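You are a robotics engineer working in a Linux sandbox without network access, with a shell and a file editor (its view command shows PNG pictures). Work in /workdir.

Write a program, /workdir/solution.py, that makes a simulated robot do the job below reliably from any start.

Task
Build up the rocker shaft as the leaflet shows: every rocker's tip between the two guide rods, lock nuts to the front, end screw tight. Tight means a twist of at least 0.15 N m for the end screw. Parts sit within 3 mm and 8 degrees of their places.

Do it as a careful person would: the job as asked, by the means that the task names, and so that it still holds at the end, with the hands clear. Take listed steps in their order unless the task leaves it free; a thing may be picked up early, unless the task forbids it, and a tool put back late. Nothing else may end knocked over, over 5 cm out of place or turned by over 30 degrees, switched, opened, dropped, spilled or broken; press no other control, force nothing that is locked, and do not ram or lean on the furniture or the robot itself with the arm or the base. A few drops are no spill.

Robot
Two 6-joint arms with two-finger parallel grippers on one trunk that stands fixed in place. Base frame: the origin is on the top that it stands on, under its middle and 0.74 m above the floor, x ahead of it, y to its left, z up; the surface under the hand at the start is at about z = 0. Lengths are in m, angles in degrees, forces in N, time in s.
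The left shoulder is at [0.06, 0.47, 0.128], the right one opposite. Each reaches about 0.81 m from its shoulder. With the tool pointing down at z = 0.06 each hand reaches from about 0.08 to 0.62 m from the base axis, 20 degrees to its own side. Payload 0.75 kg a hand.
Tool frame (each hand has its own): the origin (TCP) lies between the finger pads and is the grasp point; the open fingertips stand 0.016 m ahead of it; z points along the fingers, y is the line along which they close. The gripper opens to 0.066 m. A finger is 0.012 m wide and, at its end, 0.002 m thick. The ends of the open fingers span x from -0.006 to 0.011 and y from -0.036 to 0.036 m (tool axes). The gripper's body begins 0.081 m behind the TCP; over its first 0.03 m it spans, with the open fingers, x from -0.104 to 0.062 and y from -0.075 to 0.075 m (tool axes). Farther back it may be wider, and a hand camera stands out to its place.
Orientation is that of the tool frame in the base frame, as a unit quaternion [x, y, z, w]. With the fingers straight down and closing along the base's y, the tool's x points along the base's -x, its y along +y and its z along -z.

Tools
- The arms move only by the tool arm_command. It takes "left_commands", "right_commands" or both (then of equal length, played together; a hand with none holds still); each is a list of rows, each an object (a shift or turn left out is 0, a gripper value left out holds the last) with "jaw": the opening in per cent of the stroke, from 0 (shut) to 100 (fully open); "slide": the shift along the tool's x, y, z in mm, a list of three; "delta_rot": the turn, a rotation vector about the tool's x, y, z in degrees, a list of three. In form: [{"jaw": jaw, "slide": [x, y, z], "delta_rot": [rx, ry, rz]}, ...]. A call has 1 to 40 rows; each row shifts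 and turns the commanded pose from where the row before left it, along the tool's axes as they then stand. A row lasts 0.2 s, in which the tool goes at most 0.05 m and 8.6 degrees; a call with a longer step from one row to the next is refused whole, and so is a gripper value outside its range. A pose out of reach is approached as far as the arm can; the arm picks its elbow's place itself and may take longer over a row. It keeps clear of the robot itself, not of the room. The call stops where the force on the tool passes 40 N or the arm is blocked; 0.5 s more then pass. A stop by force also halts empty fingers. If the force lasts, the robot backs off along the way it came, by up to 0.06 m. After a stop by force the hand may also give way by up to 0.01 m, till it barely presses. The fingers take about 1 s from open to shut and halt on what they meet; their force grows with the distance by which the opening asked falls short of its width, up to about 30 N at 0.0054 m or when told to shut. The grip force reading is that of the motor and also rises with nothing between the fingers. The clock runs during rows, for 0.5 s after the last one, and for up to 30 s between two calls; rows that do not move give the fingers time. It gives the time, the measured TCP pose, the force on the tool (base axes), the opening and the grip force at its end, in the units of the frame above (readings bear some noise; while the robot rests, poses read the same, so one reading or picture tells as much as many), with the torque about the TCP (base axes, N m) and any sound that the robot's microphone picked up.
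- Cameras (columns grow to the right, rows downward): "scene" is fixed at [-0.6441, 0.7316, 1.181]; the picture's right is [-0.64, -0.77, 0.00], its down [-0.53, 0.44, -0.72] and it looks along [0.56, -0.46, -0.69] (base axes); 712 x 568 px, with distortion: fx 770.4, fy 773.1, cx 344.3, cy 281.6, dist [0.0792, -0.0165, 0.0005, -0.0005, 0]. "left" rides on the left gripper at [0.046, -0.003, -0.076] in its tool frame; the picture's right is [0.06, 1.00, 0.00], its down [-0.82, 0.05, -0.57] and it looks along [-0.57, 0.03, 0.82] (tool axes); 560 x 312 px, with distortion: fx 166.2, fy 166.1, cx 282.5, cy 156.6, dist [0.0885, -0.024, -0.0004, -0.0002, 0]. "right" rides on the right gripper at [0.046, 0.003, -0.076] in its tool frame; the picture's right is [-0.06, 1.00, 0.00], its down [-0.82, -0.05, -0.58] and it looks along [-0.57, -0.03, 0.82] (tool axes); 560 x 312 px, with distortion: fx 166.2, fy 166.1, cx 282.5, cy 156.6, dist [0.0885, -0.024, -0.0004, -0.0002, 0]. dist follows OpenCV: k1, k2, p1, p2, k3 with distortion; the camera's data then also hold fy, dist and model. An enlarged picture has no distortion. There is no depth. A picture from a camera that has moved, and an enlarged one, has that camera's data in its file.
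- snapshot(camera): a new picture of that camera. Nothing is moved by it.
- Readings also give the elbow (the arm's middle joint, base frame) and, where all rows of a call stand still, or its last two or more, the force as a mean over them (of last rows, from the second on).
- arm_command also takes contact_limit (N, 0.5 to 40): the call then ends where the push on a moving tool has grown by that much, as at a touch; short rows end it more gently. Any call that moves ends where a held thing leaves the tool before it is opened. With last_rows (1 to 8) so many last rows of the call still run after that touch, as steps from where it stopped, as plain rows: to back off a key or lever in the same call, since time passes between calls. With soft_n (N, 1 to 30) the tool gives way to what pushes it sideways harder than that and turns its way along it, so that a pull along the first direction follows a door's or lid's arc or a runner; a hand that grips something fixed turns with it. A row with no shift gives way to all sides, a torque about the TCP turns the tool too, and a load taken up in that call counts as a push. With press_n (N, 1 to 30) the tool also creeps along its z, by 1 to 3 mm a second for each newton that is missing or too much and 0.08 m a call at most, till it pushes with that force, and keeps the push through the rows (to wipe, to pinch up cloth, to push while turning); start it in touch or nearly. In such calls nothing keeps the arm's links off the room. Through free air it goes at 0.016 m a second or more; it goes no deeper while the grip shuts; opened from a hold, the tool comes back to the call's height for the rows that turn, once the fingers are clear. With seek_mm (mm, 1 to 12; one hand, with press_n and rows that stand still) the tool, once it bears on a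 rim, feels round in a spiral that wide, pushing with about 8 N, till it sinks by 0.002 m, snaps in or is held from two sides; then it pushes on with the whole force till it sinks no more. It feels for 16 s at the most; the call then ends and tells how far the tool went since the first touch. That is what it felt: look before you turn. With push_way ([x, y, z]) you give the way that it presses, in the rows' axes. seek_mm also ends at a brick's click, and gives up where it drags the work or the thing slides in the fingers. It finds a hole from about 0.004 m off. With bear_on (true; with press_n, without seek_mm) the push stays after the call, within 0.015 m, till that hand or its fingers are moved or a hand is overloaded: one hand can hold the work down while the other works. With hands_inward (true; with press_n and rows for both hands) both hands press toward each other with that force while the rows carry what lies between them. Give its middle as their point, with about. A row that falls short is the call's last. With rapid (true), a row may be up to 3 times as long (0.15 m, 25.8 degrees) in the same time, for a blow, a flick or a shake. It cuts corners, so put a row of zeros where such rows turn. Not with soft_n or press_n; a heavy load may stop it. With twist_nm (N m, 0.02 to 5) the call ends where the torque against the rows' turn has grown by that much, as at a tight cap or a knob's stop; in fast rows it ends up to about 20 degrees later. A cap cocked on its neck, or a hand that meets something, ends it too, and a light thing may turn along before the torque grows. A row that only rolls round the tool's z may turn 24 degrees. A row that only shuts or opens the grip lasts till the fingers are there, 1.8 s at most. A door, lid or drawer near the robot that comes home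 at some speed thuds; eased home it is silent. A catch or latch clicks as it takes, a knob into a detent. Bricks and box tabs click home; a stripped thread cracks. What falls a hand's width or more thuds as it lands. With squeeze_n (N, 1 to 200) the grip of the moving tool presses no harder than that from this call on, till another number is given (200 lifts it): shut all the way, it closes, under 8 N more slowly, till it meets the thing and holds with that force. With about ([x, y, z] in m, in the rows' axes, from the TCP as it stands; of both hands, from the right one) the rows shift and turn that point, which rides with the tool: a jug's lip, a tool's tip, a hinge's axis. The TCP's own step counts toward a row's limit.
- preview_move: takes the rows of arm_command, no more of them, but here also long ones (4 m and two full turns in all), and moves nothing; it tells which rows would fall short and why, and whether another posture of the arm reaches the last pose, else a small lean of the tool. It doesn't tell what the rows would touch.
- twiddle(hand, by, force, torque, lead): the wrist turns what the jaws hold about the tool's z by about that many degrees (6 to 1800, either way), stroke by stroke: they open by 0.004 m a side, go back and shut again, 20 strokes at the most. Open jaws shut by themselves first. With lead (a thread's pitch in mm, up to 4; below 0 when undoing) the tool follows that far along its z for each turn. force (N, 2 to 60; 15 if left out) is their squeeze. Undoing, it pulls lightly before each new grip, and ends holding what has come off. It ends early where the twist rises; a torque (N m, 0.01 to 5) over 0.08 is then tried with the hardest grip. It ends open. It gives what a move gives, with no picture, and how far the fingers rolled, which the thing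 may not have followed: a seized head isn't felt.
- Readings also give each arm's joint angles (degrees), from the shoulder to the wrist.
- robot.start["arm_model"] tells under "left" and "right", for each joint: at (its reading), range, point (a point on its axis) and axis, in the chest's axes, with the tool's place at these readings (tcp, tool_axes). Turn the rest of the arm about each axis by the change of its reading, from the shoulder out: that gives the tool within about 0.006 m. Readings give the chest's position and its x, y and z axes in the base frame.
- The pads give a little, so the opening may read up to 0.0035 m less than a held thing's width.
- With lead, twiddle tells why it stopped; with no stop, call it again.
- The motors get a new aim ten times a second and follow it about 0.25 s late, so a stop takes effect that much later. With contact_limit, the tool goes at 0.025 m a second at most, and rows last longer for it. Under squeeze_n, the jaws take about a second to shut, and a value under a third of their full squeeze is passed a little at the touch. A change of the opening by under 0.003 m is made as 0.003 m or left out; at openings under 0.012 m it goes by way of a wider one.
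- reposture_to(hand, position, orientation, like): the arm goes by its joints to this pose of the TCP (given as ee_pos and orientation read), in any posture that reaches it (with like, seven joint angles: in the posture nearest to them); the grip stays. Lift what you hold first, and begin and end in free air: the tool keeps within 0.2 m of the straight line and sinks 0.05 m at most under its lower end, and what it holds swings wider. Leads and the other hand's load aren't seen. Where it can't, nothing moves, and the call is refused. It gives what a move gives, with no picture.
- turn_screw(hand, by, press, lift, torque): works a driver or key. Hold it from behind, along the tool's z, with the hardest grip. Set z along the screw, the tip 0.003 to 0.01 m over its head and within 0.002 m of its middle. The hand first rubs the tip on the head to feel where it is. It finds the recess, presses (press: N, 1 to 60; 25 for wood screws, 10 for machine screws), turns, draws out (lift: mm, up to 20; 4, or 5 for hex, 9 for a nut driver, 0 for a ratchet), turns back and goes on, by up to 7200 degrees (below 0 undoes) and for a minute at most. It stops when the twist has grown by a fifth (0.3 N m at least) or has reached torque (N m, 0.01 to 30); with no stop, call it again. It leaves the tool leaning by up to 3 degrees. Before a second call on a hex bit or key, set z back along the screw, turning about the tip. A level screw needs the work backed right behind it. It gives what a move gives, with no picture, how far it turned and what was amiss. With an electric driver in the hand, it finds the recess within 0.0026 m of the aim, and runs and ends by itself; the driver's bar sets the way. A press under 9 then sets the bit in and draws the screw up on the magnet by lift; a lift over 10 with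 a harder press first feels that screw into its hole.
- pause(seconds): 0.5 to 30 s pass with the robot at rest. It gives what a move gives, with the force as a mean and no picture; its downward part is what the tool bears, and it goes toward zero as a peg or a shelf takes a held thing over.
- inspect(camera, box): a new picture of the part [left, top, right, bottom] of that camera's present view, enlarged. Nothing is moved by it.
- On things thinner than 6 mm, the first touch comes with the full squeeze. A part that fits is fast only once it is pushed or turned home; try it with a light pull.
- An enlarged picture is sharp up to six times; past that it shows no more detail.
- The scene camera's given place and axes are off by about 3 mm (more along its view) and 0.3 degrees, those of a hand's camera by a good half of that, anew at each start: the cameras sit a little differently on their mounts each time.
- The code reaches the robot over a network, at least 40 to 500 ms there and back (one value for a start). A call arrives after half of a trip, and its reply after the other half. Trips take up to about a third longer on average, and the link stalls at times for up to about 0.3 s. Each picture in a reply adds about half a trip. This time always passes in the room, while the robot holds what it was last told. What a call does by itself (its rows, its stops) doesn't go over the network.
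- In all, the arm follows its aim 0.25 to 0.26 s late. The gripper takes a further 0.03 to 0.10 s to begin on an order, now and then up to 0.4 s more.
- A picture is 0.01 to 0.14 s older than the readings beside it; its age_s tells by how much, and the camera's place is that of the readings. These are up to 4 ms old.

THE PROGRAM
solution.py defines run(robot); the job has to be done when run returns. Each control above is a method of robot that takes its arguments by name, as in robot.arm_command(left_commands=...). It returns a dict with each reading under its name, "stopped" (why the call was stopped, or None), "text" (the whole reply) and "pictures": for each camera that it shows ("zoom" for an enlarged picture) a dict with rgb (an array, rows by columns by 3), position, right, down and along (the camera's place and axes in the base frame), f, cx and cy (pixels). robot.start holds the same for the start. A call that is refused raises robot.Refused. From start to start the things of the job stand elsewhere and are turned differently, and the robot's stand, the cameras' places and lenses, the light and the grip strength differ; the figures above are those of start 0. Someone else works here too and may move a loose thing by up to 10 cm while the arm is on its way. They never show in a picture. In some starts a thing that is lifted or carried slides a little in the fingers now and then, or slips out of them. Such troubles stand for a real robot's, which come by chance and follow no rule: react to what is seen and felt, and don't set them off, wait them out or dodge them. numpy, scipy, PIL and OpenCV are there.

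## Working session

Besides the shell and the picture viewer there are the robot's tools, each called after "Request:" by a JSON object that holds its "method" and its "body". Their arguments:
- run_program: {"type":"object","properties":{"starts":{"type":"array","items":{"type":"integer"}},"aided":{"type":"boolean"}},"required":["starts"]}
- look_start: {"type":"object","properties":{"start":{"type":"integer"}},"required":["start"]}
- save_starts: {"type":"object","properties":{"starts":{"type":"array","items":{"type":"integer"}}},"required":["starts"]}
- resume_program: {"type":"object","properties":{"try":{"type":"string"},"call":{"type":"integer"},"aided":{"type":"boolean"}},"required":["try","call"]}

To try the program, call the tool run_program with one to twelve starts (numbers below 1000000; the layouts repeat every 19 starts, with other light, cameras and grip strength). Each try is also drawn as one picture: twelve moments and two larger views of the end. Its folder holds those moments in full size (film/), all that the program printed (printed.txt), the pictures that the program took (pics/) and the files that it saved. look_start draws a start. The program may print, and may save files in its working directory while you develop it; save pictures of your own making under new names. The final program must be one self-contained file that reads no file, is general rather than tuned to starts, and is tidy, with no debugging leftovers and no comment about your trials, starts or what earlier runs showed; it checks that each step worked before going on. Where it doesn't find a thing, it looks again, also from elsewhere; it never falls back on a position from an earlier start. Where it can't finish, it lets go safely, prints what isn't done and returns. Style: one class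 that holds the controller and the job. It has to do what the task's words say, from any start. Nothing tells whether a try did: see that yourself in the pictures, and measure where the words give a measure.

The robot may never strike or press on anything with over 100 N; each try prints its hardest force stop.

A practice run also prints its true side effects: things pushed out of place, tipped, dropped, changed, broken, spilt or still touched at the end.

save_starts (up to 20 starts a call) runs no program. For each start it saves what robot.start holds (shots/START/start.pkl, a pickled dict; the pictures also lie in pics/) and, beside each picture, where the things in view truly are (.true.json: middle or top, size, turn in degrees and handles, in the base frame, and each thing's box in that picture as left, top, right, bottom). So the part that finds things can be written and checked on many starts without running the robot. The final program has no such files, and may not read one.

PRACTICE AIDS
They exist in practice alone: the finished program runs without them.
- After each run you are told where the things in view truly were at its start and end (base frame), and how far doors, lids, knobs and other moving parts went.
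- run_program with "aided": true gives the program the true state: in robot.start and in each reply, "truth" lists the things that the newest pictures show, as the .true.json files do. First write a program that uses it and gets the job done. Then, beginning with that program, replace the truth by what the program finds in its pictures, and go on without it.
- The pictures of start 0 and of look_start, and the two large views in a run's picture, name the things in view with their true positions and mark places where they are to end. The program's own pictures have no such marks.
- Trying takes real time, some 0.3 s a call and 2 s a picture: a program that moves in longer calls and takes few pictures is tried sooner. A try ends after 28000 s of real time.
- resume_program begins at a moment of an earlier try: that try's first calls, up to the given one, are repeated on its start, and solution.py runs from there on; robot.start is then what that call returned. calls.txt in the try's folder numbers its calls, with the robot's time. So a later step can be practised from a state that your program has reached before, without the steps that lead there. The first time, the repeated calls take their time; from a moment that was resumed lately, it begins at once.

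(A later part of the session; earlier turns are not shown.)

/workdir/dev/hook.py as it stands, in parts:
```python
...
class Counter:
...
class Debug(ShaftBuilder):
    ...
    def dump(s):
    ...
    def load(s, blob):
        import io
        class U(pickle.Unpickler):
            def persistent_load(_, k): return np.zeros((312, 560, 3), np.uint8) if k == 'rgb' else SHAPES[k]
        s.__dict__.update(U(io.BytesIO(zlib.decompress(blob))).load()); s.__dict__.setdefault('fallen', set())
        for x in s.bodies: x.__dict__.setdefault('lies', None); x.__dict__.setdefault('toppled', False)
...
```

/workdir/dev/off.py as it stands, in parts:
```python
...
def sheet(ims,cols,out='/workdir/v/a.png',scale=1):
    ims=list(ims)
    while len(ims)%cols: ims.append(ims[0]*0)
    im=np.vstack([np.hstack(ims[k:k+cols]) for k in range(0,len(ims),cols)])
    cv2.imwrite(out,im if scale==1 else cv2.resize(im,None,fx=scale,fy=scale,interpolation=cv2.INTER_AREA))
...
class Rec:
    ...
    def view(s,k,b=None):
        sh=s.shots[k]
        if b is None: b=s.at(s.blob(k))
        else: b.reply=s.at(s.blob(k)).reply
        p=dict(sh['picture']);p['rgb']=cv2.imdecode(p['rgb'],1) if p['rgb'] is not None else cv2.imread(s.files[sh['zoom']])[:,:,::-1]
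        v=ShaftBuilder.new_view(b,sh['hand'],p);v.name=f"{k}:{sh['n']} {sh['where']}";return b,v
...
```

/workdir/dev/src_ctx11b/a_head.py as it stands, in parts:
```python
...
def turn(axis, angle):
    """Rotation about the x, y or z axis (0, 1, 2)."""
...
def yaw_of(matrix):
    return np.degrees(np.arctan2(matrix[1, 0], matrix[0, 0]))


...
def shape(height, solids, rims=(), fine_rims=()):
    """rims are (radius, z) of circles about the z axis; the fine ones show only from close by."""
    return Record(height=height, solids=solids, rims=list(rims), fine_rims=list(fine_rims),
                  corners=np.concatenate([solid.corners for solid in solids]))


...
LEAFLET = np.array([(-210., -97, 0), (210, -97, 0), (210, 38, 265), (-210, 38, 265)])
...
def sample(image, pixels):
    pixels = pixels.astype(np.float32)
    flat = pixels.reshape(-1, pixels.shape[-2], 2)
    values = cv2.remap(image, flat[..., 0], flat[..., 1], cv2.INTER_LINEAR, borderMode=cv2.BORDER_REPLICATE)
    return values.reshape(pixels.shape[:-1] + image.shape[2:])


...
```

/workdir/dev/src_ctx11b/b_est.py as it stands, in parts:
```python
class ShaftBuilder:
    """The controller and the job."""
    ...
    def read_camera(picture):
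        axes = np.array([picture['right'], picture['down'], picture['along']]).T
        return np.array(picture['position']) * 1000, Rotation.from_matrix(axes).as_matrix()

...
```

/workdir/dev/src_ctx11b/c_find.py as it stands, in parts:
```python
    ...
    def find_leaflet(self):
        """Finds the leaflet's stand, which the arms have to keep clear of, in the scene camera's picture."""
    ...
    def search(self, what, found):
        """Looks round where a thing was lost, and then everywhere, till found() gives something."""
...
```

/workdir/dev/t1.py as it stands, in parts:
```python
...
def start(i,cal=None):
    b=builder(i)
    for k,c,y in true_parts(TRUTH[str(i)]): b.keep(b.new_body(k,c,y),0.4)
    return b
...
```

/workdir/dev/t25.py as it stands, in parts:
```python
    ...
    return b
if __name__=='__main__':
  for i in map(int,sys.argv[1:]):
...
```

```bash
cd /workdir; grep -v '^\s*$' runs/040_start100/printed.txt | tail -n 42 | cut -c1-200; cat dev/show.py; cat dev/sum.sh
```

```text
[441 t=714 v146]  jaws 0 F=[-5.2, 10.0, -8.4] T=[-0.16, -0.03, -0.08] w=24.6 g=27.3
Trying again: the intake is not where the hand took it
[443 t=716 v147]  track intake GONE p [200.21   7.46 279.58] axis [-0.32 -0.12] yaw -89.8 agree 0.38 inhand [-4.22 -2.42 22.77] jig [200.91   8.1 ]
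[443 t=716 v147] MISHAP the intake is not where the hand took it ['mount', 'thread', 'align', 'see_held']
[444 t=717 v147]  jaws 0 F=[5.2, -11.3, 5.5] T=[0.23, 0.03, 0.07] w=24.6 g=27.2
[445 t=719 v147]  slide [199.98  17.68 318.52] err [ 0.75 -0.28  0.21  0.1  -0.01  0.26] F=[-5.6, 10.0, -9.3] T=[-0.14, -0.05, -0.08] w=24.6 g=26.8
[446 t=720 v147]  jaws 0 F=[-5.3, 10.6, -8.4] T=[-0.18, -0.06, -0.08] w=24.6 g=26.9
Trying again: the intake is not where the hand took it
[448 t=722 v148]  track intake GONE p [201.58   8.45 279.29] axis [-0.18 -0.05] yaw -89.6 agree 0.35 inhand [-4.22 -2.42 22.77] jig [200.91   8.1 ]
[448 t=722 v148] MISHAP the intake is not where the hand took it ['mount', 'thread', 'align', 'see_held']
[449 t=723 v148]  jaws 0 F=[4.6, -11.2, 5.4] T=[0.23, 0.04, 0.07] w=24.6 g=26.7
[450 t=725 v148]  slide [201.58  18.88 318.51] err [-0.49  0.13  0.99  0.09 -0.11 -0.04] F=[-5.0, 10.0, -8.2] T=[-0.14, -0.01, -0.06] w=24.6 g=27.0
[451 t=726 v148]  jaws 0 F=[-5.2, 8.4, -8.0] T=[-0.18, -0.01, -0.05] w=24.6 g=26.6
Trying again: the intake is not where the hand took it
[453 t=727 v149]  track intake GONE p [200.55   8.39 279.92] axis [0.17 0.08] yaw -89.6 agree 0.36 inhand [-4.22 -2.42 22.77] jig [200.91   8.1 ]
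[453 t=727 v149] MISHAP the intake is not where the hand took it ['mount', 'thread', 'align', 'see_held']
[454 t=728 v149]  jaws 0 F=[5.5, -10.4, 5.2] T=[0.2, 0.08, 0.05] w=24.6 g=26.7
[455 t=730 v149]  slide [200.58  18.78 318.49] err [ 0.61  0.53 -0.23  0.07 -0.08  0.02] F=[-3.5, 8.3, -6.3] T=[-0.16, -0.08, -0.04] w=24.6 g=26.6
[456 t=731 v149]  jaws 0 F=[-2.6, 7.7, -6.9] T=[-0.16, -0.09, -0.04] w=24.6 g=27.0
Trying again: the intake is not where the hand took it
[458 t=733 v150]  track intake GONE p [201.41   8.61 279.66] axis [-0.1  -0.22] yaw -89.8 agree 0.35 inhand [-4.22 -2.42 22.77] jig [200.91   8.1 ]
[458 t=733 v150] MISHAP the intake is not where the hand took it ['mount', 'thread', 'align', 'see_held']
[459 t=734 v150]  jaws 0 F=[4.1, -12.4, 4.5] T=[0.18, 0.02, 0.06] w=24.6 g=26.9
[460 t=736 v150]  slide [201.48  18.88 318.54] err [-1.04 -0.52 -0.11 -0.16  0.2   0.03] F=[-6.2, 10.0, -9.6] T=[-0.16, -0.05, -0.08] w=24.6 g=26.6
[461 t=737 v150]  jaws 0 F=[-5.5, 9.9, -8.2] T=[-0.13, -0.06, -0.06] w=24.6 g=27.5
Trying again: the intake is not where the hand took it
[463 t=738 v151]  track intake GONE p [201.23   7.59 279.71] axis [0.07 0.1 ] yaw -90.0 agree 0.37 inhand [-4.22 -2.42 22.77] jig [200.91   8.1 ]
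[463 t=738 v151] MISHAP the intake is not where the hand took it ['mount', 'thread', 'align', 'see_held']
[464 t=739 v151]  jaws 0 F=[5.8, -10.9, 5.3] T=[0.19, 0.04, 0.04] w=24.6 g=26.6
[465 t=742 v151]  slide [200.88  17.28 318.46] err [ 0.41  0.53 -0.04  0.07 -0.08  0.02] F=[-4.2, 10.4, -7.8] T=[-0.16, -0.05, -0.05] w=24.6 g=27.0
[466 t=742 v151]  jaws 0 F=[-5.4, 10.0, -7.6] T=[-0.14, -0.03, -0.09] w=24.6 g=26.9
Stopped: the intake is not where the hand took it. Not done: part 12 (intake), the check of part 12, part 13 (collar), the check of part 13, part 14 (cap), the check of part 14, the end screw, running
[466 t=742 v151] MARK clear_hands 
[466 t=742 v151] PUT DOWN
[468 t=748 v152]  track intake GONE p [271.28 224.69  39.65] axis [-0.07 -0.11] yaw -119.9 agree 0.11 inhand [-4.22 -2.42 22.77] jig [200.91   8.1 ]
[469 t=750 v152]  slide [275.23 233.82  28.9 ] err [-0.54 -0.1  -0.23  0.18  0.33  0.02] F=[1.4, -1.7, 3.8] T=[0.15, 0.12, 0.01] w=24.6 g=26.9
[470 t=752 v152]  settle [-0.54 -0.1  -2.23  0.18  0.33  0.02] -> [ 0.64 -0.77 -0.25 -0.01 -0.15  0.01] 1 moves
[471 t=753 v152]  slide [275.23 233.82  19.4 ] err [ 0.15  0.13 -3.48  0.26 -0.15  0.06] F=[0.9, 1.6, 10.2] T=[0.2, 0.27, -0.07] w=24.6 g=27.0
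[472 t=755 v152]  jaws 44.6 F=[3.7, -0.4, -0.2] T=[-0.02, 0.16, -0.05] w=44.7 g=0.0
[473 t=757 v152]  slide [275.24 233.79  62.83] err [ 1.07  0.68 -0.8  -0.01 -0.36  0.31] F=[0.5, 1.5, -6.7] T=[-0.13, -0.16, 0.0] w=44.7 g=0.1
[474 t=757 v153] LOSE intake [269.85 224.87   0.  ]
[474 t=757 v153] NEW intake [257.03 214.88   0.  ] -144 
# show.py RUN cols scale mode(raw|pre|post) idx...
from off import *
r=Rec(sys.argv[1]);cols=int(sys.argv[2]);sc=float(sys.argv[3]);mode=sys.argv[4]
idx=[]
for a in sys.argv[5:]:
    idx+=list(range(*map(int,a.split(':')))) if ':' in a else [int(a)]
ims=[]
for k in idx or range(len(r.shots)):
    if k>=len(r.shots): break
    b,v=(r.after if mode=='post' else r.view)(k)
    ims.append(overlay(b,v,[] if mode=='raw' else None,max(sc,1)))
sheet(ims,cols,scale=min(sc,1))
#!/bin/bash
# sum.sh RUN [starts] : the mishaps of a run
r=$1; shift
for d in /workdir/runs/${r}_start*; do s=${d##*start}; if [ -n "$1" ] && [[ ! " $* " =~ " $s " ]]; then continue; fi
echo "=== $s"; grep -E "MISHAP|RAKE|LOSE|Stopped|Traceback|Error|arm_command\]|reposture_to\]|built up|not clear|PUT DOWN" $d/printed.txt | sed -e "s/approached as far as the arm can//; s/'//g; s/Not done: \([^,]*\),.*/ND \1/" | cut -c1-170 | awk '{k=$0; gsub(/[0-9.-]+/,"",k); if (seen[k]++<2) print}' ; done
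```

```bash
cd /workdir/dev; grep -v '^\s*$' ../runs/040_start100/printed.txt | awk -F'[][ ]' '{print}' | grep -E '^\s*\[4(1[5-9]|2[0-9]|3[0-9]|40) ' | cut -c1-200; python3 show.py 040_start100 3 1 pre 141:147
```

```text
[415 t=673 v139]  settle [-0.9   0.66  2.67  0.57 -0.26 -0.1 ] -> [-0.37  0.31 -1.38  0.31 -0.11 -0.35] 2 moves
[416 t=673 v140]  track pedestal ok p [200.92   7.93 265.06] axis [0.39 0.25] yaw -89.5 agree 0.89 inhand [-3.19 -6.98 25.22] jig [200.88   8.15]
[417 t=676 v140]  nudge z 251.7 err [ 0.68  0.31 -1.97 -0.42  0.05 -0.11] F=[5.6, 12.6, 4.6] T=[-0.1, 0.08, -0.09] w=42.1 g=27.0
[418 t=677 v140]  jaws 0 F=[4.4, 11.3, 3.9] T=[-0.02, 0.13, -0.06] w=42.4 g=6.9
[419 t=678 v140]  nudge z 244.4 err [ 0.43  0.29 -1.   -0.16  0.15 -0.09] F=[4.3, 11.2, 5.9] T=[-0.19, 0.15, -0.05] w=42.4 g=6.5
[420 t=680 v140]  nudge z 236.5 err [ 0.59 -0.3  -3.85 -0.67  0.34 -0.12] F=[3.0, 9.5, 4.6] T=[-0.19, 0.11, -0.07] w=42.4 g=6.1
[421 t=681 v140]  nudge z 234.1 err [ 0.32 -0.07  0.37 -0.    0.19 -0.13] F=[1.4, 2.9, 3.5] T=[-0.11, 0.07, 0.06] w=42.4 g=6.5
[422 t=682 v140]  jaws 51.4 F=[1.9, 1.8, 3.9] T=[-0.01, 0.02, 0.08] w=51.4 g=0.1
[423 t=684 v140]  slide [207.17  -1.7  302.6 ] err [ 0.32  0.12 -0.41 -0.09  0.02 -0.1 ] F=[-3.5, -12.2, -8.4] T=[0.14, -0.08, 0.13] w=51.4 g=0.0
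[423 t=684 v140] MARK check_seat 
[424 t=684 v141]  track pedestal ok p [200.73   8.21 204.76] axis [-0.04  0.02] yaw -90.3 agree 0.91   jig [200.91   8.1 ]
[424 t=684 v141] MARK mount 12
[424 t=684 v141] PICK intake [80.15 98.13] yaw -73 left cost 15.6 66 lean 36 head -45 [ 73.24   5.55 136.99  68.77  26.43  74.75]
[426 t=691 v141]  jaws 66 F=[0.7, -0.3, 0.0] T=[-0.07, 0.0, -0.01] w=65.9 g=0.1
[429 t=696 v143]  track intake ok p [80.12 98.15 -0.01] axis [0. 0.] yaw -73.0 agree 0.99   jig [200.91   8.1 ]
[430 t=698 v143]  slide [ 82.43 108.54  34.69] err [-0.11 -0.14  0.49  0.01 -0.19 -0.05] F=[1.3, -1.5, 4.9] T=[0.05, 0.15, -0.05] w=65.9 g=0.1
[431 t=698 v144]  track intake ok p [80.11 98.17 -0.01] axis [0. 0.] yaw -73.0 agree 1.00   jig [200.91   8.1 ]
[432 t=700 v144]  slide [ 82.42 108.55  21.19] err [ 0.12 -0.44 -0.33  0.03 -0.21 -0.11] F=[2.9, -2.1, 5.3] T=[0.09, 0.14, -0.02] w=65.9 g=0.0
[433 t=701 v144]  jaws 0 F=[3.3, -2.2, 3.7] T=[-0.01, 0.04, -0.04] w=29.1 g=27.3
[434 t=704 v144]  slide [ 81.63 108.61  60.89] err [ 1.06 -1.18  1.61 -0.1  -0.32  0.01] F=[-0.5, 0.1, -7.4] T=[-0.07, -0.14, 0.03] w=28.1 g=27.1
[435 t=704 v145]  track intake GONE p [77.96 99.94 38.3 ] axis [ 0.36 -0.12] yaw -103.0 agree 0.25 inhand [-4.22 -2.42 22.77] jig [200.91   8.1 ]
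[435 t=704 v145] MISHAP the intake is not where the hand took it ['mount', 'fetch', 'pick', 'see_held']
[436 t=704 v145]  jaws 0 F=[-0.7, -0.6, -8.0] T=[-0.09, -0.11, 0.01] w=28.1 g=26.8
[438 t=710 v146]  track intake GONE p [202.39   8.65 279.49] axis [-0.13 -0.06] yaw -89.5 agree 0.35 inhand [-4.22 -2.42 22.77] jig [200.91   8.1 ]
[438 t=710 v146] MISHAP the intake is not where the hand took it ['mount', 'thread', 'align', 'see_held']
[439 t=712 v146]  jaws 0 F=[-5.2, 10.0, -6.6] T=[-0.14, -0.06, -0.09] w=24.6 g=27.3
[440 t=714 v146]  slide [202.58  18.78 318.51] err [-2.1  -0.69  0.47 -0.17  0.34 -0.62] F=[-4.8, 9.9, -9.0] T=[-0.16, -0.03, -0.04] w=24.6 g=26.5
```

View /workdir/v/a.png

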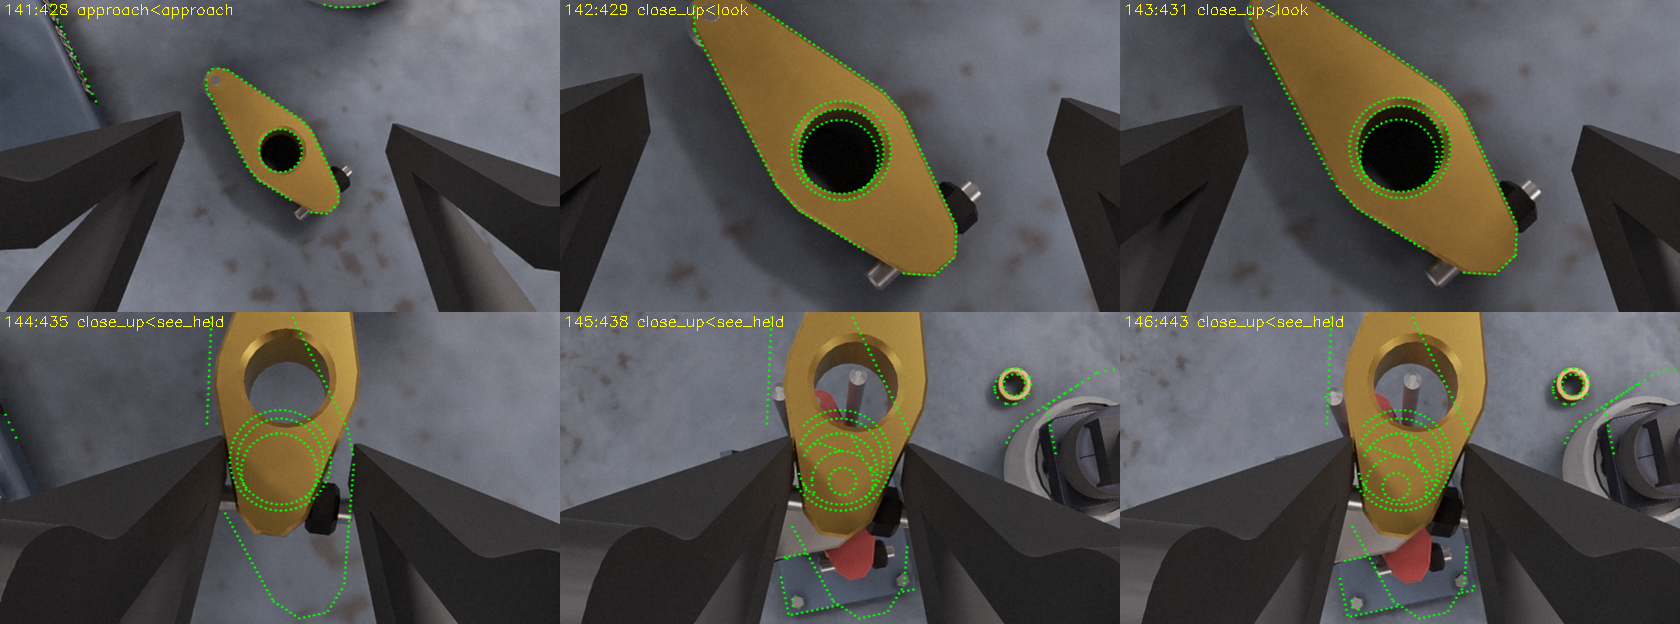

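```bash
cd /workdir; cat > dev/skew.py <<'E'
import re,glob,collections,sys
st=collections.defaultdict(lambda:[0,0,[]])
for f in sorted(glob.glob('/workdir/runs/03[3-9]_start*/printed.txt')+glob.glob('/workdir/runs/04*_start*/printed.txt')):
    L=[l for l in open(f) if l.strip()]
    for i,l in enumerate(L):
        m=re.search(r'PICK (exhaust|intake) .* cost (\S+) \S+ lean (\S+) head (\S+)',l)
        if not m: continue
        h=float(m.group(4));sk=round(abs((h+90)%180-90));ahead=abs(h)>90
        bad=None
        for k in L[i+1:i+80]:
            if 'PICK' in k or 'MARK' in k: break
            if 'MISHAP' in k: bad=k.split('MISHAP')[1][:45];break
        if bad and 'another grip' in bad: continue
        s=st[sk,ahead];s[0]+=1
        if bad: s[1]+=1;s[2].append(f.split('/')[-2]+':'+bad.strip()[4:40].replace('exhaust','').replace('intake',''))
for k in sorted(st): print(k,st[k][0],st[k][1],st[k][2][:12] if k[0]>20 else collections.Counter(x.split(':')[1][:16] for x in st[k][2]))
E
python3 dev/skew.py
```

```text
(0, False) 176 28 Counter({'arm was stopped ': 12, " drop ['mount', ": 8, ' did not go onto': 5, ' is no longer wh': 3})
(0, True) 41 4 Counter({' did not go onto': 2, " drop ['mount', ": 1, 'arm was stopped ': 1})
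(15, False) 81 17 Counter({'arm was stopped ': 9, ' did not go onto': 4, " drop ['mount', ": 3, ' is no longer wh': 1})
(15, True) 15 2 Counter({' did not go onto': 1, ' is no longer wh': 1})
(30, False) 23 3 ["033_start5:arm was stopped on its way ['mount',", "037_start25:arm was stopped on its way ['mount',", "039_start18: is no longer where it was ['"]
(30, True) 15 0 []
(45, False) 14 9 ["033_start2:arm was stopped ['mount', 'pick', 'p", "033_start2:arm was stopped ['mount', 'pick', 'p", "033_start2:arm was stopped ['mount', 'pick', 'p", "033_start2:arm was stopped ['mount', 'pick', 'p", "033_start3:fingers did not catch the  ['m", "033_start3: is no longer where it was ['m", "037_start25:fingers did not catch the  ['", "039_start5:fingers did not catch the  ['m", '040_start100: is not where the hand took it']
(45, True) 8 6 ["033_start1:fingers did not catch the  ['", "033_start1: is no longer where it was ['", "033_start4:fingers did not catch the  ['", "033_start4: is no longer where it was ['", "033_start5:fingers did not catch the  ['", "039_start18:fingers did not catch the  ['"]
```

```bash
cd /workdir; grep -v '^\s*$' runs/040_start110/printed.txt | grep -E '^\s*\[(7[3-9][0-9]|8[01][0-9]) ' | cut -c1-190
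```

```text
[730 t=1199 v199]  jaws 44 F=[4.4, -9.4, 8.0] T=[0.13, 0.11, 0.07] w=43.9 g=0.0
[731 t=1202 v199]  slide [199.04  49.63 375.06] err [ 0.42 -0.79  0.18 -0.01 -0.21  0.04] F=[-4.2, 13.7, -12.6] T=[-0.08, -0.1, -0.03] w=43.9 g=0.1
[732 t=1202 v200]  track key ok p [200.29  51.83 265.32] axis [-1.11 -0.04] yaw 8.9 agree 0.94   jig [200.26  51.84]
[732 t=1202 v200] MARK put_key_back 
[732 t=1202 v200] PICK key [200.29  51.83] yaw 9 right cost 16.8 42.6 lean -7 head 173 [73.23  6.95 69.75  9.54 58.88 65.27]
[735 t=1215 v200]  jaws 42.6 F=[0.1, 1.0, -0.1] T=[-0.08, -0.16, -0.03] w=42.8 g=0.2
[737 t=1220 v201]  track key ok p [200.27  52.07 266.04] axis [-0.09  0.35] yaw 9.2 agree 0.70   jig [200.26  51.83]
[738 t=1222 v201]  slide [185.15  31.33 360.79] err [ 0.37 -0.75 -1.24 -0.07  0.22 -0.02] F=[-2.9, -9.6, -7.1] T=[-0.08, -0.03, -0.01] w=42.8 g=0.1
[739 t=1222 v202]  track key ok p [200.24  52.16 266.06] axis [-0.02  0.3 ] yaw 9.2 agree 0.58   jig [200.26  51.82]
[740 t=1223 v202]  settle [ 0.63 -0.84 -1.25 -0.04  0.28 -0.01] -> [0.01 0.14 0.15 0.44 0.   0.4 ] 1 moves
[741 t=1225 v202]  slide [186.06  40.93 351.37] err [ 1.24 -0.18  1.34  0.22  0.07 -0.08] F=[0.2, -0.3, 4.4] T=[-0.2, 0.03, -0.06] w=42.8 g=0.0
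[742 t=1226 v202]  settle [ 1.27  0.18  0.99  0.22  0.07 -0.08] -> [ 0.11 -0.77 -0.29 -0.06  0.04  0.26] 1 moves
[743 t=1227 v202]  jaws 0 F=[-0.4, -4.5, -0.2] T=[-0.31, -0.11, -0.03] w=22.7 g=26.5
   [744 arm_command] stopped in row 7 (right hand): the held thing left the tool; the commanded pose is now the measured one heard: thud | stopped in row 7 (right hand): the held thing left 
[744 t=1230 v202] MISHAP the arm was stopped ['put_key_back', 'pick', 'shift', 'slide', 'slide']
[745 t=1230 v202]  jaws 0 F=[-0.7, 0.9, 0.1] T=[0.0, -0.11, 0.01] w=0.0 g=18.6
[746 t=1232 v202]  jaws 36 F=[-0.2, 0.4, 0.7] T=[-0.03, 0.11, 0.04] w=35.9 g=0.1
[747 t=1232 v203]  track key GONE p [200.26  51.82 269.83] axis [0. 0.] yaw 9.3 agree 0.35   jig [200.26  51.82]
[747 t=1232 v203] LOSE key [200.26  51.82 269.83]
[750 t=1239 v203]  jaws 66.0 F=[-0.6, 2.9, -1.1] T=[-0.08, 0.11, -0.17] w=65.9 g=0.0
[753 t=1242 v205] NEW key [142.   278.62   2.99] -54 LYING 86
[755 t=1242 v207] PICK key [137.23 285.84] yaw -57 left cost 1.5 26 lean 70 head 90 [ 53.06  -9.75 150.62  31.67  47.35  53.18]
[756 t=1248 v207]  jaws 26 F=[0.4, 0.0, -0.6] T=[-0.09, -0.02, -0.07] w=25.8 g=0.1
[759 t=1251 v209]  track key ok p [137.7  285.12   2.99] axis [-48.76 -29.82] yaw -58.6 agree 0.86   jig [200.26  51.82]
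[760 t=1254 v209]  slide [116.95 272.43  31.02] err [-0.92 -0.44 -0.86  0.17  0.13  0.3 ] F=[1.8, -1.1, 4.6] T=[0.12, 0.0, -0.01] w=25.8 g=0.1
[761 t=1254 v210]  track key ok p [137.76 285.08   2.99] axis [-48.81 -29.73] yaw -58.7 agree 0.84   jig [200.26  51.82]
[762 t=1256 v210]  slide [112.3  269.57  18.69] err [ 0.39  0.04 -0.34  0.05  0.17  0.09] F=[2.3, -0.3, 4.3] T=[0.11, 0.11, -0.01] w=25.8 g=0.0
[763 t=1257 v210]  jaws 0 F=[1.6, 1.3, 3.5] T=[-0.01, 0.04, 0.04] w=5.5 g=26.2
[764 t=1260 v210]  slide [111.59 270.14  58.14] err [ 1.63 -1.8   1.31 -0.28 -0.45  0.79] F=[-0.4, -0.2, -5.7] T=[-0.16, -0.08, -0.01] w=5.5 g=25.8
[765 t=1260 v211]  track key ok p [135.83 286.93  44.24] axis [-49.39 -29.03] yaw -59.6 agree 0.84 inhand [-32.25   0.05  -0.56] jig [200.26  51.82]
[765 t=1260 v211] PUT DOWN
[767 t=1293 v212]  track key ok p [330.93 203.38  43.79] axis [-49.08  29.35] yaw -120.9 agree 0.75 inhand [-32.03   0.    -0.88] jig [200.26  51.82]
[768 t=1296 v212]  slide [306.33 218.3   27.16] err [ 1.06  2.36 -1.11  0.09  0.17  0.2 ] F=[-0.6, -1.3, 4.9] T=[0.14, -0.21, 0.0] w=5.5 g=26.2
[771 t=1299 v212]  settle [ 1.06  2.36 -3.11  0.09  0.17  0.2 ] -> [ 0.45 -0.48 -0.39  0.17 -0.18  0.01] 3 moves
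[772 t=1300 v212]  slide [306.33 218.3   17.66] err [-0.05  0.49  0.68 -0.26  0.2  -0.16] F=[0.7, -0.1, 4.7] T=[-0.02, -0.03, 0.01] w=5.5 g=26.0
[772 t=1300 v212] LAND key [331.19 203.3    2.82] z axis [-0.86  0.5   0.07] tool lean 28
[773 t=1302 v212]  jaws 25.5 F=[1.8, -0.7, 3.7] T=[0.08, -0.14, -0.05] w=25.4 g=0.0
[774 t=1304 v212]  slide [321.9  208.01  52.11] err [-0.36 -0.66 -0.48 -0.14  0.04 -0.06] F=[-0.3, -0.2, -4.4] T=[-0.14, -0.05, -0.02] w=25.4 g=0.1
[774 t=1304 v212] LOSE key [331.19 203.3    2.82]
[775 t=1305 v212]  jaws 66.0 F=[0.1, -1.3, -4.9] T=[0.03, 0.02, -0.08] w=65.5 g=0.1
   [776 arm_command] stopped in row 15 (left hand): the arm was blocked (hand on something outside); the commanded pose is now the measured one stops so far: 1 | stopped in row 15 (left hand
[776 t=1309 v212] MISHAP the arm was stopped on its way ['put_key_back', 'fetch', 'search', 'look_over', 'travel']
   [777 reposture_to]  stops so far: 1
   [778 arm_command]  stops so far: 1
[780 t=1314 v214] NEW key [342.18 207.98   2.99] -114 LYING 86
   [783 arm_command]  stops so far: 1
   [787 arm_command]  stops so far: 1
   [791 arm_command]  stops so far: 1
[791 t=1328 v222]  jaws 66.0 F=[0.2, -1.0, -0.2] T=[0.06, 0.03, 0.1] w=65.9 g=0.1
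   [792 arm_command]  stops so far: 1
   [796 arm_command]  stops so far: 1
   [800 arm_command]  stops so far: 1
[803 t=1340 v231] PICK key [339.58 203.83] yaw -118 left cost 0.0 26 lean 64 head 90 [41.6  30.5  92.82  4.26 86.78  4.38]
   [804 arm_command]  stops so far: 1
[804 t=1344 v231]  jaws 26 F=[2.8, -3.0, 3.8] T=[0.1, 0.11, 0.09] w=25.4 g=0.0
   [805 arm_command] stopped in row 25 (left hand): the force on the tool passed its limit at 47 N (the readings are from after the stop); the commanded pose is now the measured one stops so
[805 t=1349 v231] MISHAP the arm was stopped on its way ['put_key_back', 'fetch', 'pick', 'approach', 'approach', 'travel']
[805 t=1349 v231] PICK key [339.58 203.83] yaw -118 left cost 1.2 36 lean 2 head 24 [ 34.95   6.2  130.49  32.05  46.58  64.95]
   [806 arm_command]  stops so far: 2, the hardest at 47 N
[806 t=1351 v231]  jaws 36 F=[4.0, -4.6, 2.4] T=[0.04, 0.06, 0.11] w=35.5 g=0.1
   [807 reposture_to]  stops so far: 2, the hardest at 47 N
   [808 arm_command] stopped in row 11 (left hand): the force on the tool passed its limit at 42 N (the readings are from after the stop); the commanded pose is now the measured one stops so
[808 t=1355 v231] MISHAP the arm was stopped on its way ['put_key_back', 'fetch', 'pick', 'approach', 'approach', 'travel']
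[808 t=1355 v231] PICK key [339.58 203.83] yaw -118 left cost 1.3 36 lean 2 head 156 [ 58.94  12.86 120.42 -25.85  62.39 -52.  ]
   [809 reposture_to]  stops so far: 3, the hardest at 47 N
   [810 arm_command] stopped in row 8 (left hand): the force on the tool passed its limit at 52 N (the readings are from after the stop); the commanded pose is now the measured one stops so 
[810 t=1359 v231] MISHAP the arm was stopped on its way ['put_key_back', 'fetch', 'pick', 'approach', 'approach', 'travel']
[810 t=1359 v231] PICK key [339.58 203.83] yaw -118 left cost 2.4 26 lean -62 head 90 [  51.52    1.53  137.13  -29.08   21.9  -140.13]
   [811 arm_command]  stops so far: 4, the hardest at 52 N
[811 t=1361 v231]  jaws 26 F=[-2.5, 2.1, -0.6] T=[0.02, 0.04, -0.16] w=25.4 g=0.2
   [812 reposture_to]  stops so far: 4, the hardest at 52 N
   [813 arm_command]  stops so far: 4, the hardest at 52 N
[815 t=1370 v233]  track key GONE p [339.59 203.83   2.99] axis [-50.48  26.8 ] yaw -118.0 agree 0.10   jig [200.27  51.82]
[815 t=1370 v233] LOSE key [339.59 203.83   2.99]
[815 t=1370 v233] MISHAP the key is no longer where it was ['put_key_back', 'fetch', 'pick', 'approach', 'approach', 'look']
   [816 arm_command]  stops so far: 4, the hardest at 52 N
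[816 t=1373 v233]  jaws 66.0 F=[4.1, -4.9, -3.7] T=[-0.07, -0.04, 0.02] w=65.5 g=0.1
   [817 arm_command]  stops so far: 4, the hardest at 52 N
   [818 arm_command]  stops so far: 4, the hardest at 52 N
```

```bash
cd /workdir/dev; ls ../runs/040_start110 ../runs/040_start110/film; grep -E '^\s*(77[3-9]|80[3-9]|81[0-3])\b' ../runs/040_start110/calls.txt | cut -c1-200; python3 show.py 040_start110 3 1 pre 211:215 231:233; python3 - <<'E'
from off import *
r=Rec('040_start110')
b,v=r.view(212)
for x in b.bodies:
    if not x.mounted or x.kind=='jig': print(x.kind,x.p,round(yaw_of(x.R)))
for c in r.calls:
    if c[0] in (774,775,776,777,778,803,804,805,806,807,808,809,810,811,813): print(c[0],c[1],np.array(c[3]['left_ee_pos'])*1000,c[3]['left_joint angles'],c[3]['left_ft_force'],'R',np.array(c[3]['right_ee_pos'])*1000)
E
```

```text
../runs/040_start110:
calls.txt
film
film.png
pics
printed.txt
rec.pkl
solution.py
states0.bin
states1.bin
states2.bin

../runs/040_start110/film:
00_0s.png
01_57s.png
02_112s.png
03_159s.png
04_248s.png
05_390s.png
06_600s.png
07_786s.png
08_972s.png
09_1136s.png
10_1398s.png
11_1653s.png
773 1301.6 s arm_command
774 1303.9 s arm_command
775 1305.4 s arm_command
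776 1309.1 s arm_command
777 1310.0 s reposture_to
778 1313.7 s arm_command
779 1313.9 s inspect
803 1341.1 s inspect
804 1343.5 s arm_command
805 1349.3 s arm_command
806 1351.3 s arm_command
807 1352.3 s reposture_to
808 1355.1 s arm_command
809 1357.0 s reposture_to
810 1359.1 s arm_command
811 1361.2 s arm_command
812 1362.2 s reposture_to
813 1370.5 s arm_command
trunk [0. 0. 0.] 0
leaflet [463. 587.   0.] -93
jig [200.26  51.82   0.06] 0
block [ 226.15 -307.49    0.  ] -85
774 arm_command [323.7 214.7  53.8] [42.5, 27.9, 0.0, 89.0, 3.0, 91.2, 4.2] [-0.3, -0.2, -4.4] R [ 220.2 -357.4  338.4]
775 arm_command [324.  214.6  54.3] [42.4, 27.8, 0.0, 88.9, 3.0, 91.2, 4.2] [0.1, -1.3, -4.9] R [ 220.2 -357.4  338.4]
776 arm_command [310.1 193.7 200.3] [37.8, 5.3, 0.0, 91.1, 19.1, 89.2, 54.8] [-6.0, 4.0, -3.6] R [ 220.2 -357.3  338.4]
777 reposture_to [309.6 192.4 200.3] [37.9, 5.3, 0.0, 91.1, 19.1, 89.1, 54.9] [-0.2, -0.8, -0.6] R [ 220.1 -357.4  338.4]
778 arm_command [223.5  84.5 331.2] [63.3, 1.1, 0.0, 71.3, 7.7, 87.9, 148.1] [0.5, 2.4, -5.4] R [ 220.1 -357.4  338.4]Traceback (most recent call last):
  File "<stdin>", line 7, in <module>
KeyError: 'left_ee_pos'
```

View /workdir/v/a.png

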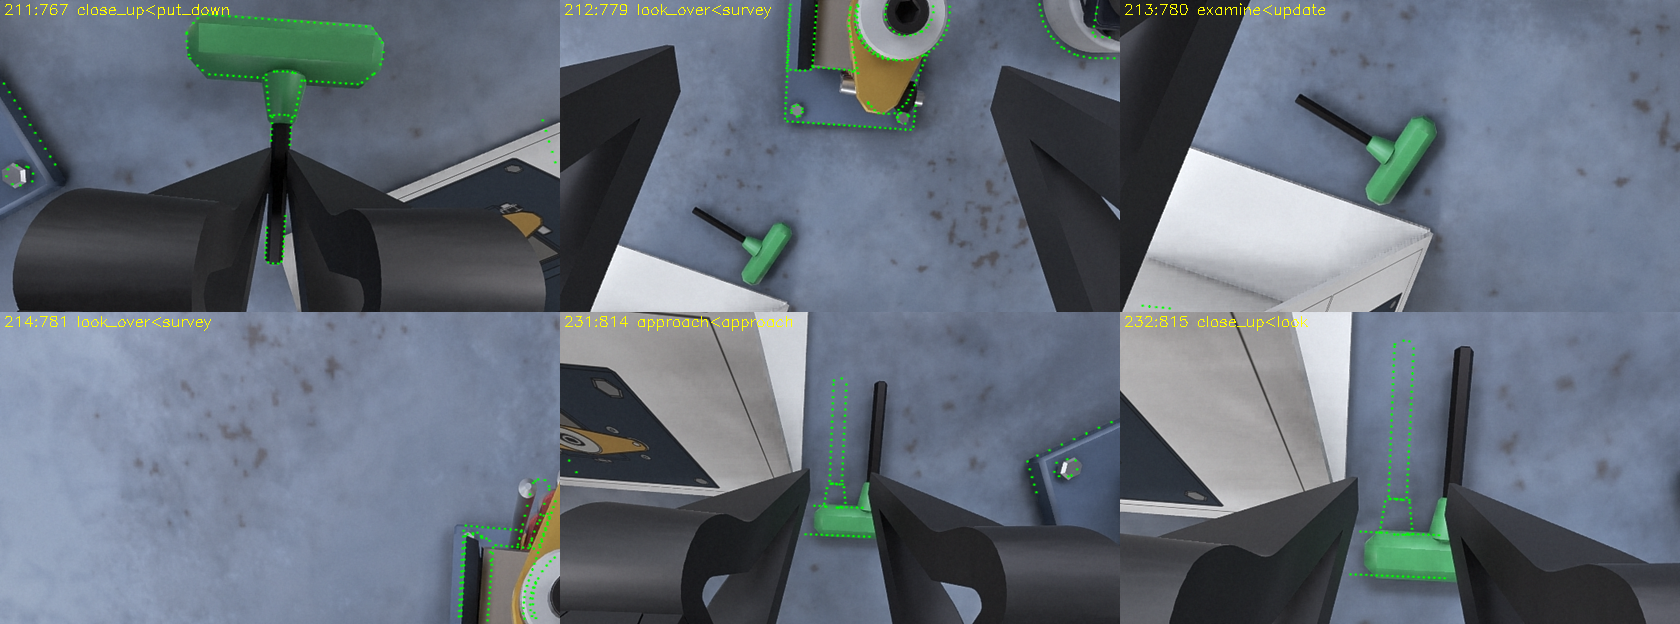

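```bash
cd /workdir/dev; ls ../runs/040_start110/pics | head -5; python3 - <<'E'
from off import *
r=Rec('040_start110')
print([ (t['name'],t.get('centre'),t.get('yaw'),t.get('size')) for t in r.start['truth'] if 'leaf' in t['name'] or 'card' in t['name'] or 'stand' in t['name']])
print([t['name'] for t in r.start['truth']])
ims=[cv2.imread(f'../runs/040_start110/film/{n}.png') for n in ('00_0s','10_1398s')]
print(ims[0].shape)
cv2.imwrite('../v/a.png',np.hstack([cv2.resize(i,None,fx=800/i.shape[1],fy=800/i.shape[1]) for i in ims]))
E
```

```text
000_left.json
000_left.png
000_right.json
000_right.png
000_scene.json
[]
['thrust collar', 'exhaust rocker', 'shaft pedestal', 'intake rocker', 'spacer sleeve', 'intake rocker', 'shaft pedestal', 'exhaust rocker', 'spacer sleeve', 'exhaust rocker', 'shaft pedestal', 'intake rocker', 'thrust collar', 'shaft end cap', 'end screw', 'hex key']
(400, 640, 3)
```

View /workdir/v/a.png

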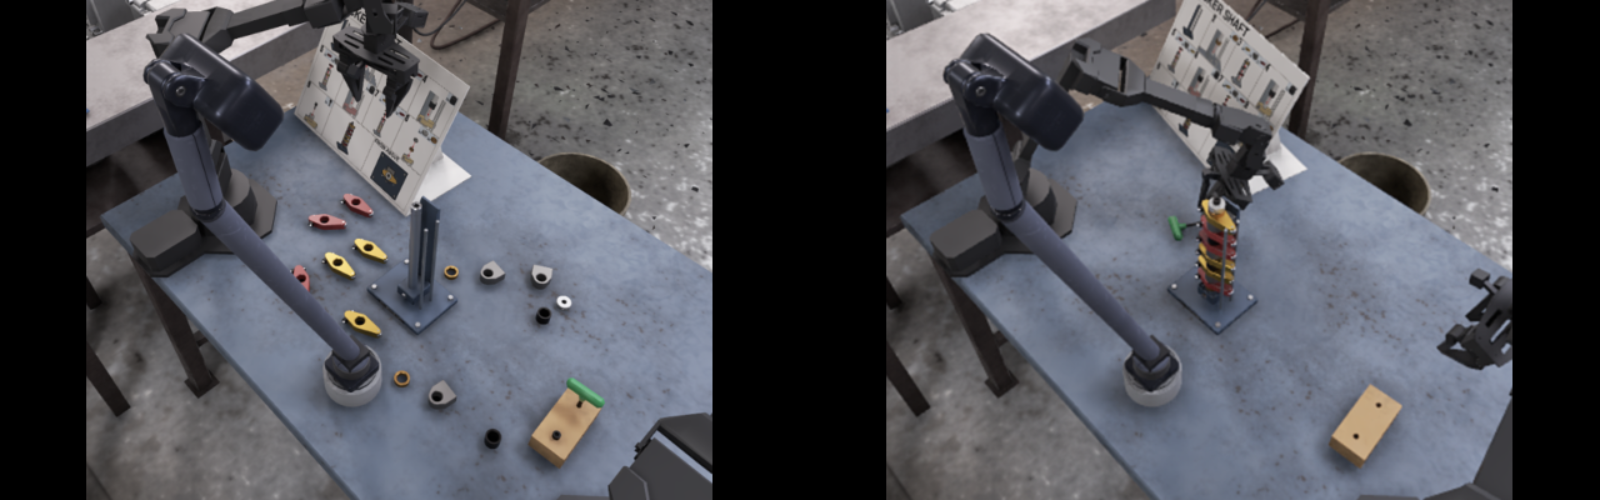

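```bash
cd /workdir/dev; cat > leaf.py <<'E'
from off import *
import re,os
def scene_of(d):
    j=json.load(open(d+'/pics/000_scene.json'));j['rgb']=cv2.imread(d+'/pics/000_scene.png')[:,:,::-1];return j
def all_scenes():
    seen={}
    for d in sorted(glob.glob('/workdir/runs/0[34]*_start*'))+glob.glob('/workdir/shots/*'):
        s=int(re.findall(r'\d+',d)[-1])
        if s not in seen and os.path.exists(d+'/pics/000_scene.json'): seen[s]=d
    return dict(sorted(seen.items(),key=lambda kv:(kv[0]%19,kv[0])))
def draw(pic,body,text):
    im=pic['rgb'][:,:,::-1].copy();eye,axes=ShaftBuilder.read_camera(pic)
    if body:
        l=(body.p+LEAFLET@body.R.T-eye)@axes;f=l[:,:2]/l[:,2:];f*=1+pic['dist'][0]*(f**2).sum(1,keepdims=True)
        cv2.polylines(im,[(f*pic['f']+[pic['cx'],pic['cy']]).astype(np.int32)],True,(0,0,255),2)
    cv2.putText(im,text,(5,30),0,1,(0,255,255),2);return im
if __name__=='__main__':
    ims={}
    for s,d in all_scenes().items():
        pic=scene_of(d);b=ShaftBuilder.__new__(ShaftBuilder);b.bodies=[];b.robot=Record(start={'pictures':{'scene':pic}},snapshot=lambda camera:{'pictures':{'scene':pic}})
        b.find_leaflet();x=b.bodies[0] if b.bodies else None
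        print(s%19,s,x and (x.p[:2],round(yaw_of(x.R))),flush=True);ims[s]=draw(pic,x,str(s))
    pickle.dump(ims,open('/tmp/leaf.pkl','wb'))
E
time python3 leaf.py
```

```text
0 0 (array([420., 366.]), -87)
0 19 (array([426., 352.]), -88)
1 1 (array([511., 360.]), -97)
1 20 (array([517., 380.]), -98)
2 2 (array([474., 403.]), -89)
3 3 (array([526., 388.]), -95)
4 4 (array([500., 383.]), -96)
4 23 (array([500., 374.]), -99)
5 5 (array([492., 309.]), -106)
5 100 (array([495., 298.]), -106)
6 6 (array([466., 432.]), -93)
6 25 (array([463., 443.]), -93)
6 101 (array([460., 426.]), -91)
7 7 (array([554., 380.]), -92)
7 102 (array([537., 383.]), -91)
8 8 (array([454., 334.]), -97)
8 103 (array([451., 325.]), -97)
9 9 (array([557., 385.]), -89)
9 104 (array([552., 400.]), -89)
10 10 (array([498., 395.]), -102)
10 105 (array([503., 392.]), -101)
11 11 (array([437., 434.]), -89)
11 30 (array([452., 432.]), -88)
11 106 (array([437., 536.]), -90)
12 12 (array([434., 417.]), -80)
12 31 (array([452., 412.]), -81)
12 107 (array([443., 403.]), -82)
13 13 (array([-303.,  -71.]), 28)
13 32 (array([-427.,  232.]), -15)
13 108 (array([-301.,  -77.]), 28)
14 14 (array([480., 397.]), -91)
14 33 (array([469., 400.]), -93)
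14 109 (array([480., 403.]), -92)
15 15 (array([440., 424.]), -95)
15 34 (array([446., 414.]), -95)
15 110 (array([463., 587.]), -93)
16 16 (array([492., 349.]), -98)
16 35 (array([492., 372.]), -96)
16 111 (array([477., 366.]), -96)
17 17 (array([497., 428.]), -104)
17 36 (array([497., 417.]), -105)
18 18 (array([437., 363.]), -84)
18 37 (array([437., 366.]), -85)
real	2m23.130s
user	2m25.064s
sys	0m2.663s
```

```bash
cd /workdir/dev; python3 - <<'E'
from off import *
ims=pickle.load(open('/tmp/leaf.pkl','rb'))
sheet([cv2.resize(ims[s],(560,447)) for s in (110,106,32,15,11,108)],3)
E
```

```text
(no output)
```

View /workdir/v/a.png

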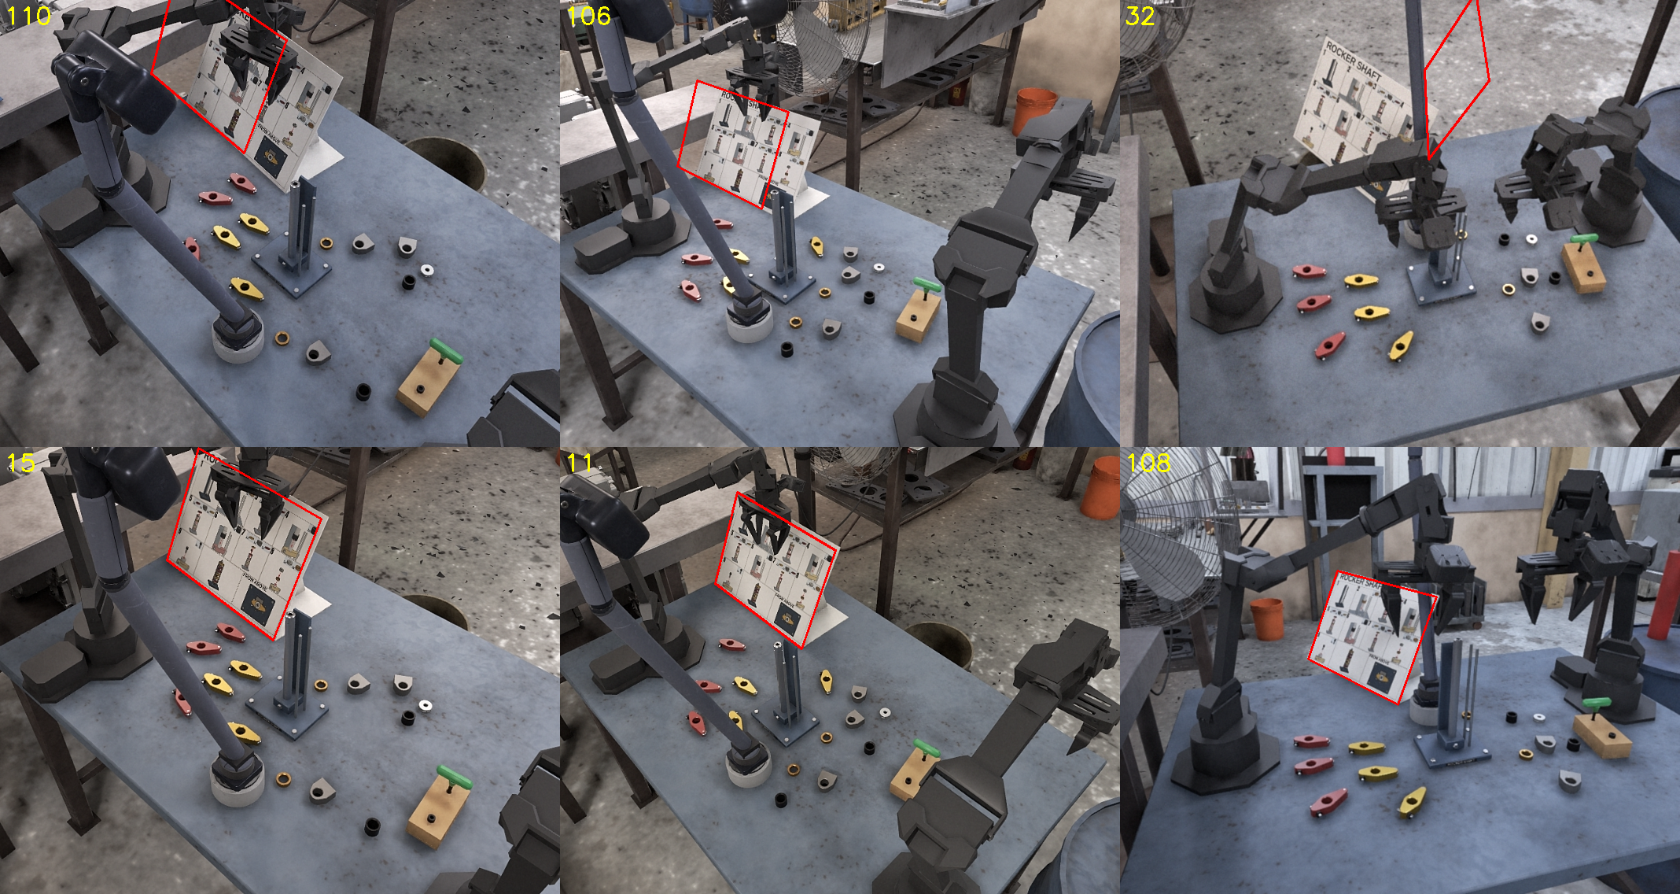

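```bash
cd /workdir/dev; python3 - <<'E'
from leaf import *
S=all_scenes();good={108:((-301,-77),28),15:((440,424),-95),11:((437,434),-89),0:((420,366),-87),7:((554,380),-92),9:((557,385),-89)}
ims=[]
for s,(p,yaw) in good.items():
    pic=scene_of(S[s]);eye,axes=ShaftBuilder.read_camera(pic)
    u,v=np.meshgrid(np.linspace(-.1,1.1,480),np.linspace(1.1,-.1,360))
    P=LEAFLET[0]+u[...,None]*(LEAFLET[1]-LEAFLET[0])+v[...,None]*(LEAFLET[3]-LEAFLET[0])
    l=(np.r_[p,0]+P@turn(2,yaw).T-eye)@axes;f=l[...,:2]/l[...,2:];f*=1+pic['dist'][0]*(f**2).sum(-1,keepdims=True)
    im=sample(pic['rgb'][:,:,::-1].copy(),f*pic['f']+[pic['cx'],pic['cy']])
    for k in range(11): cv2.line(im,(40+40*k,335),(40+40*k,360),(0,0,255));cv2.line(im,(450,30+30*k),(480,30+30*k),(0,0,255))
    ims.append(im)
sheet(ims,3)
E
```

```text
(no output)
```

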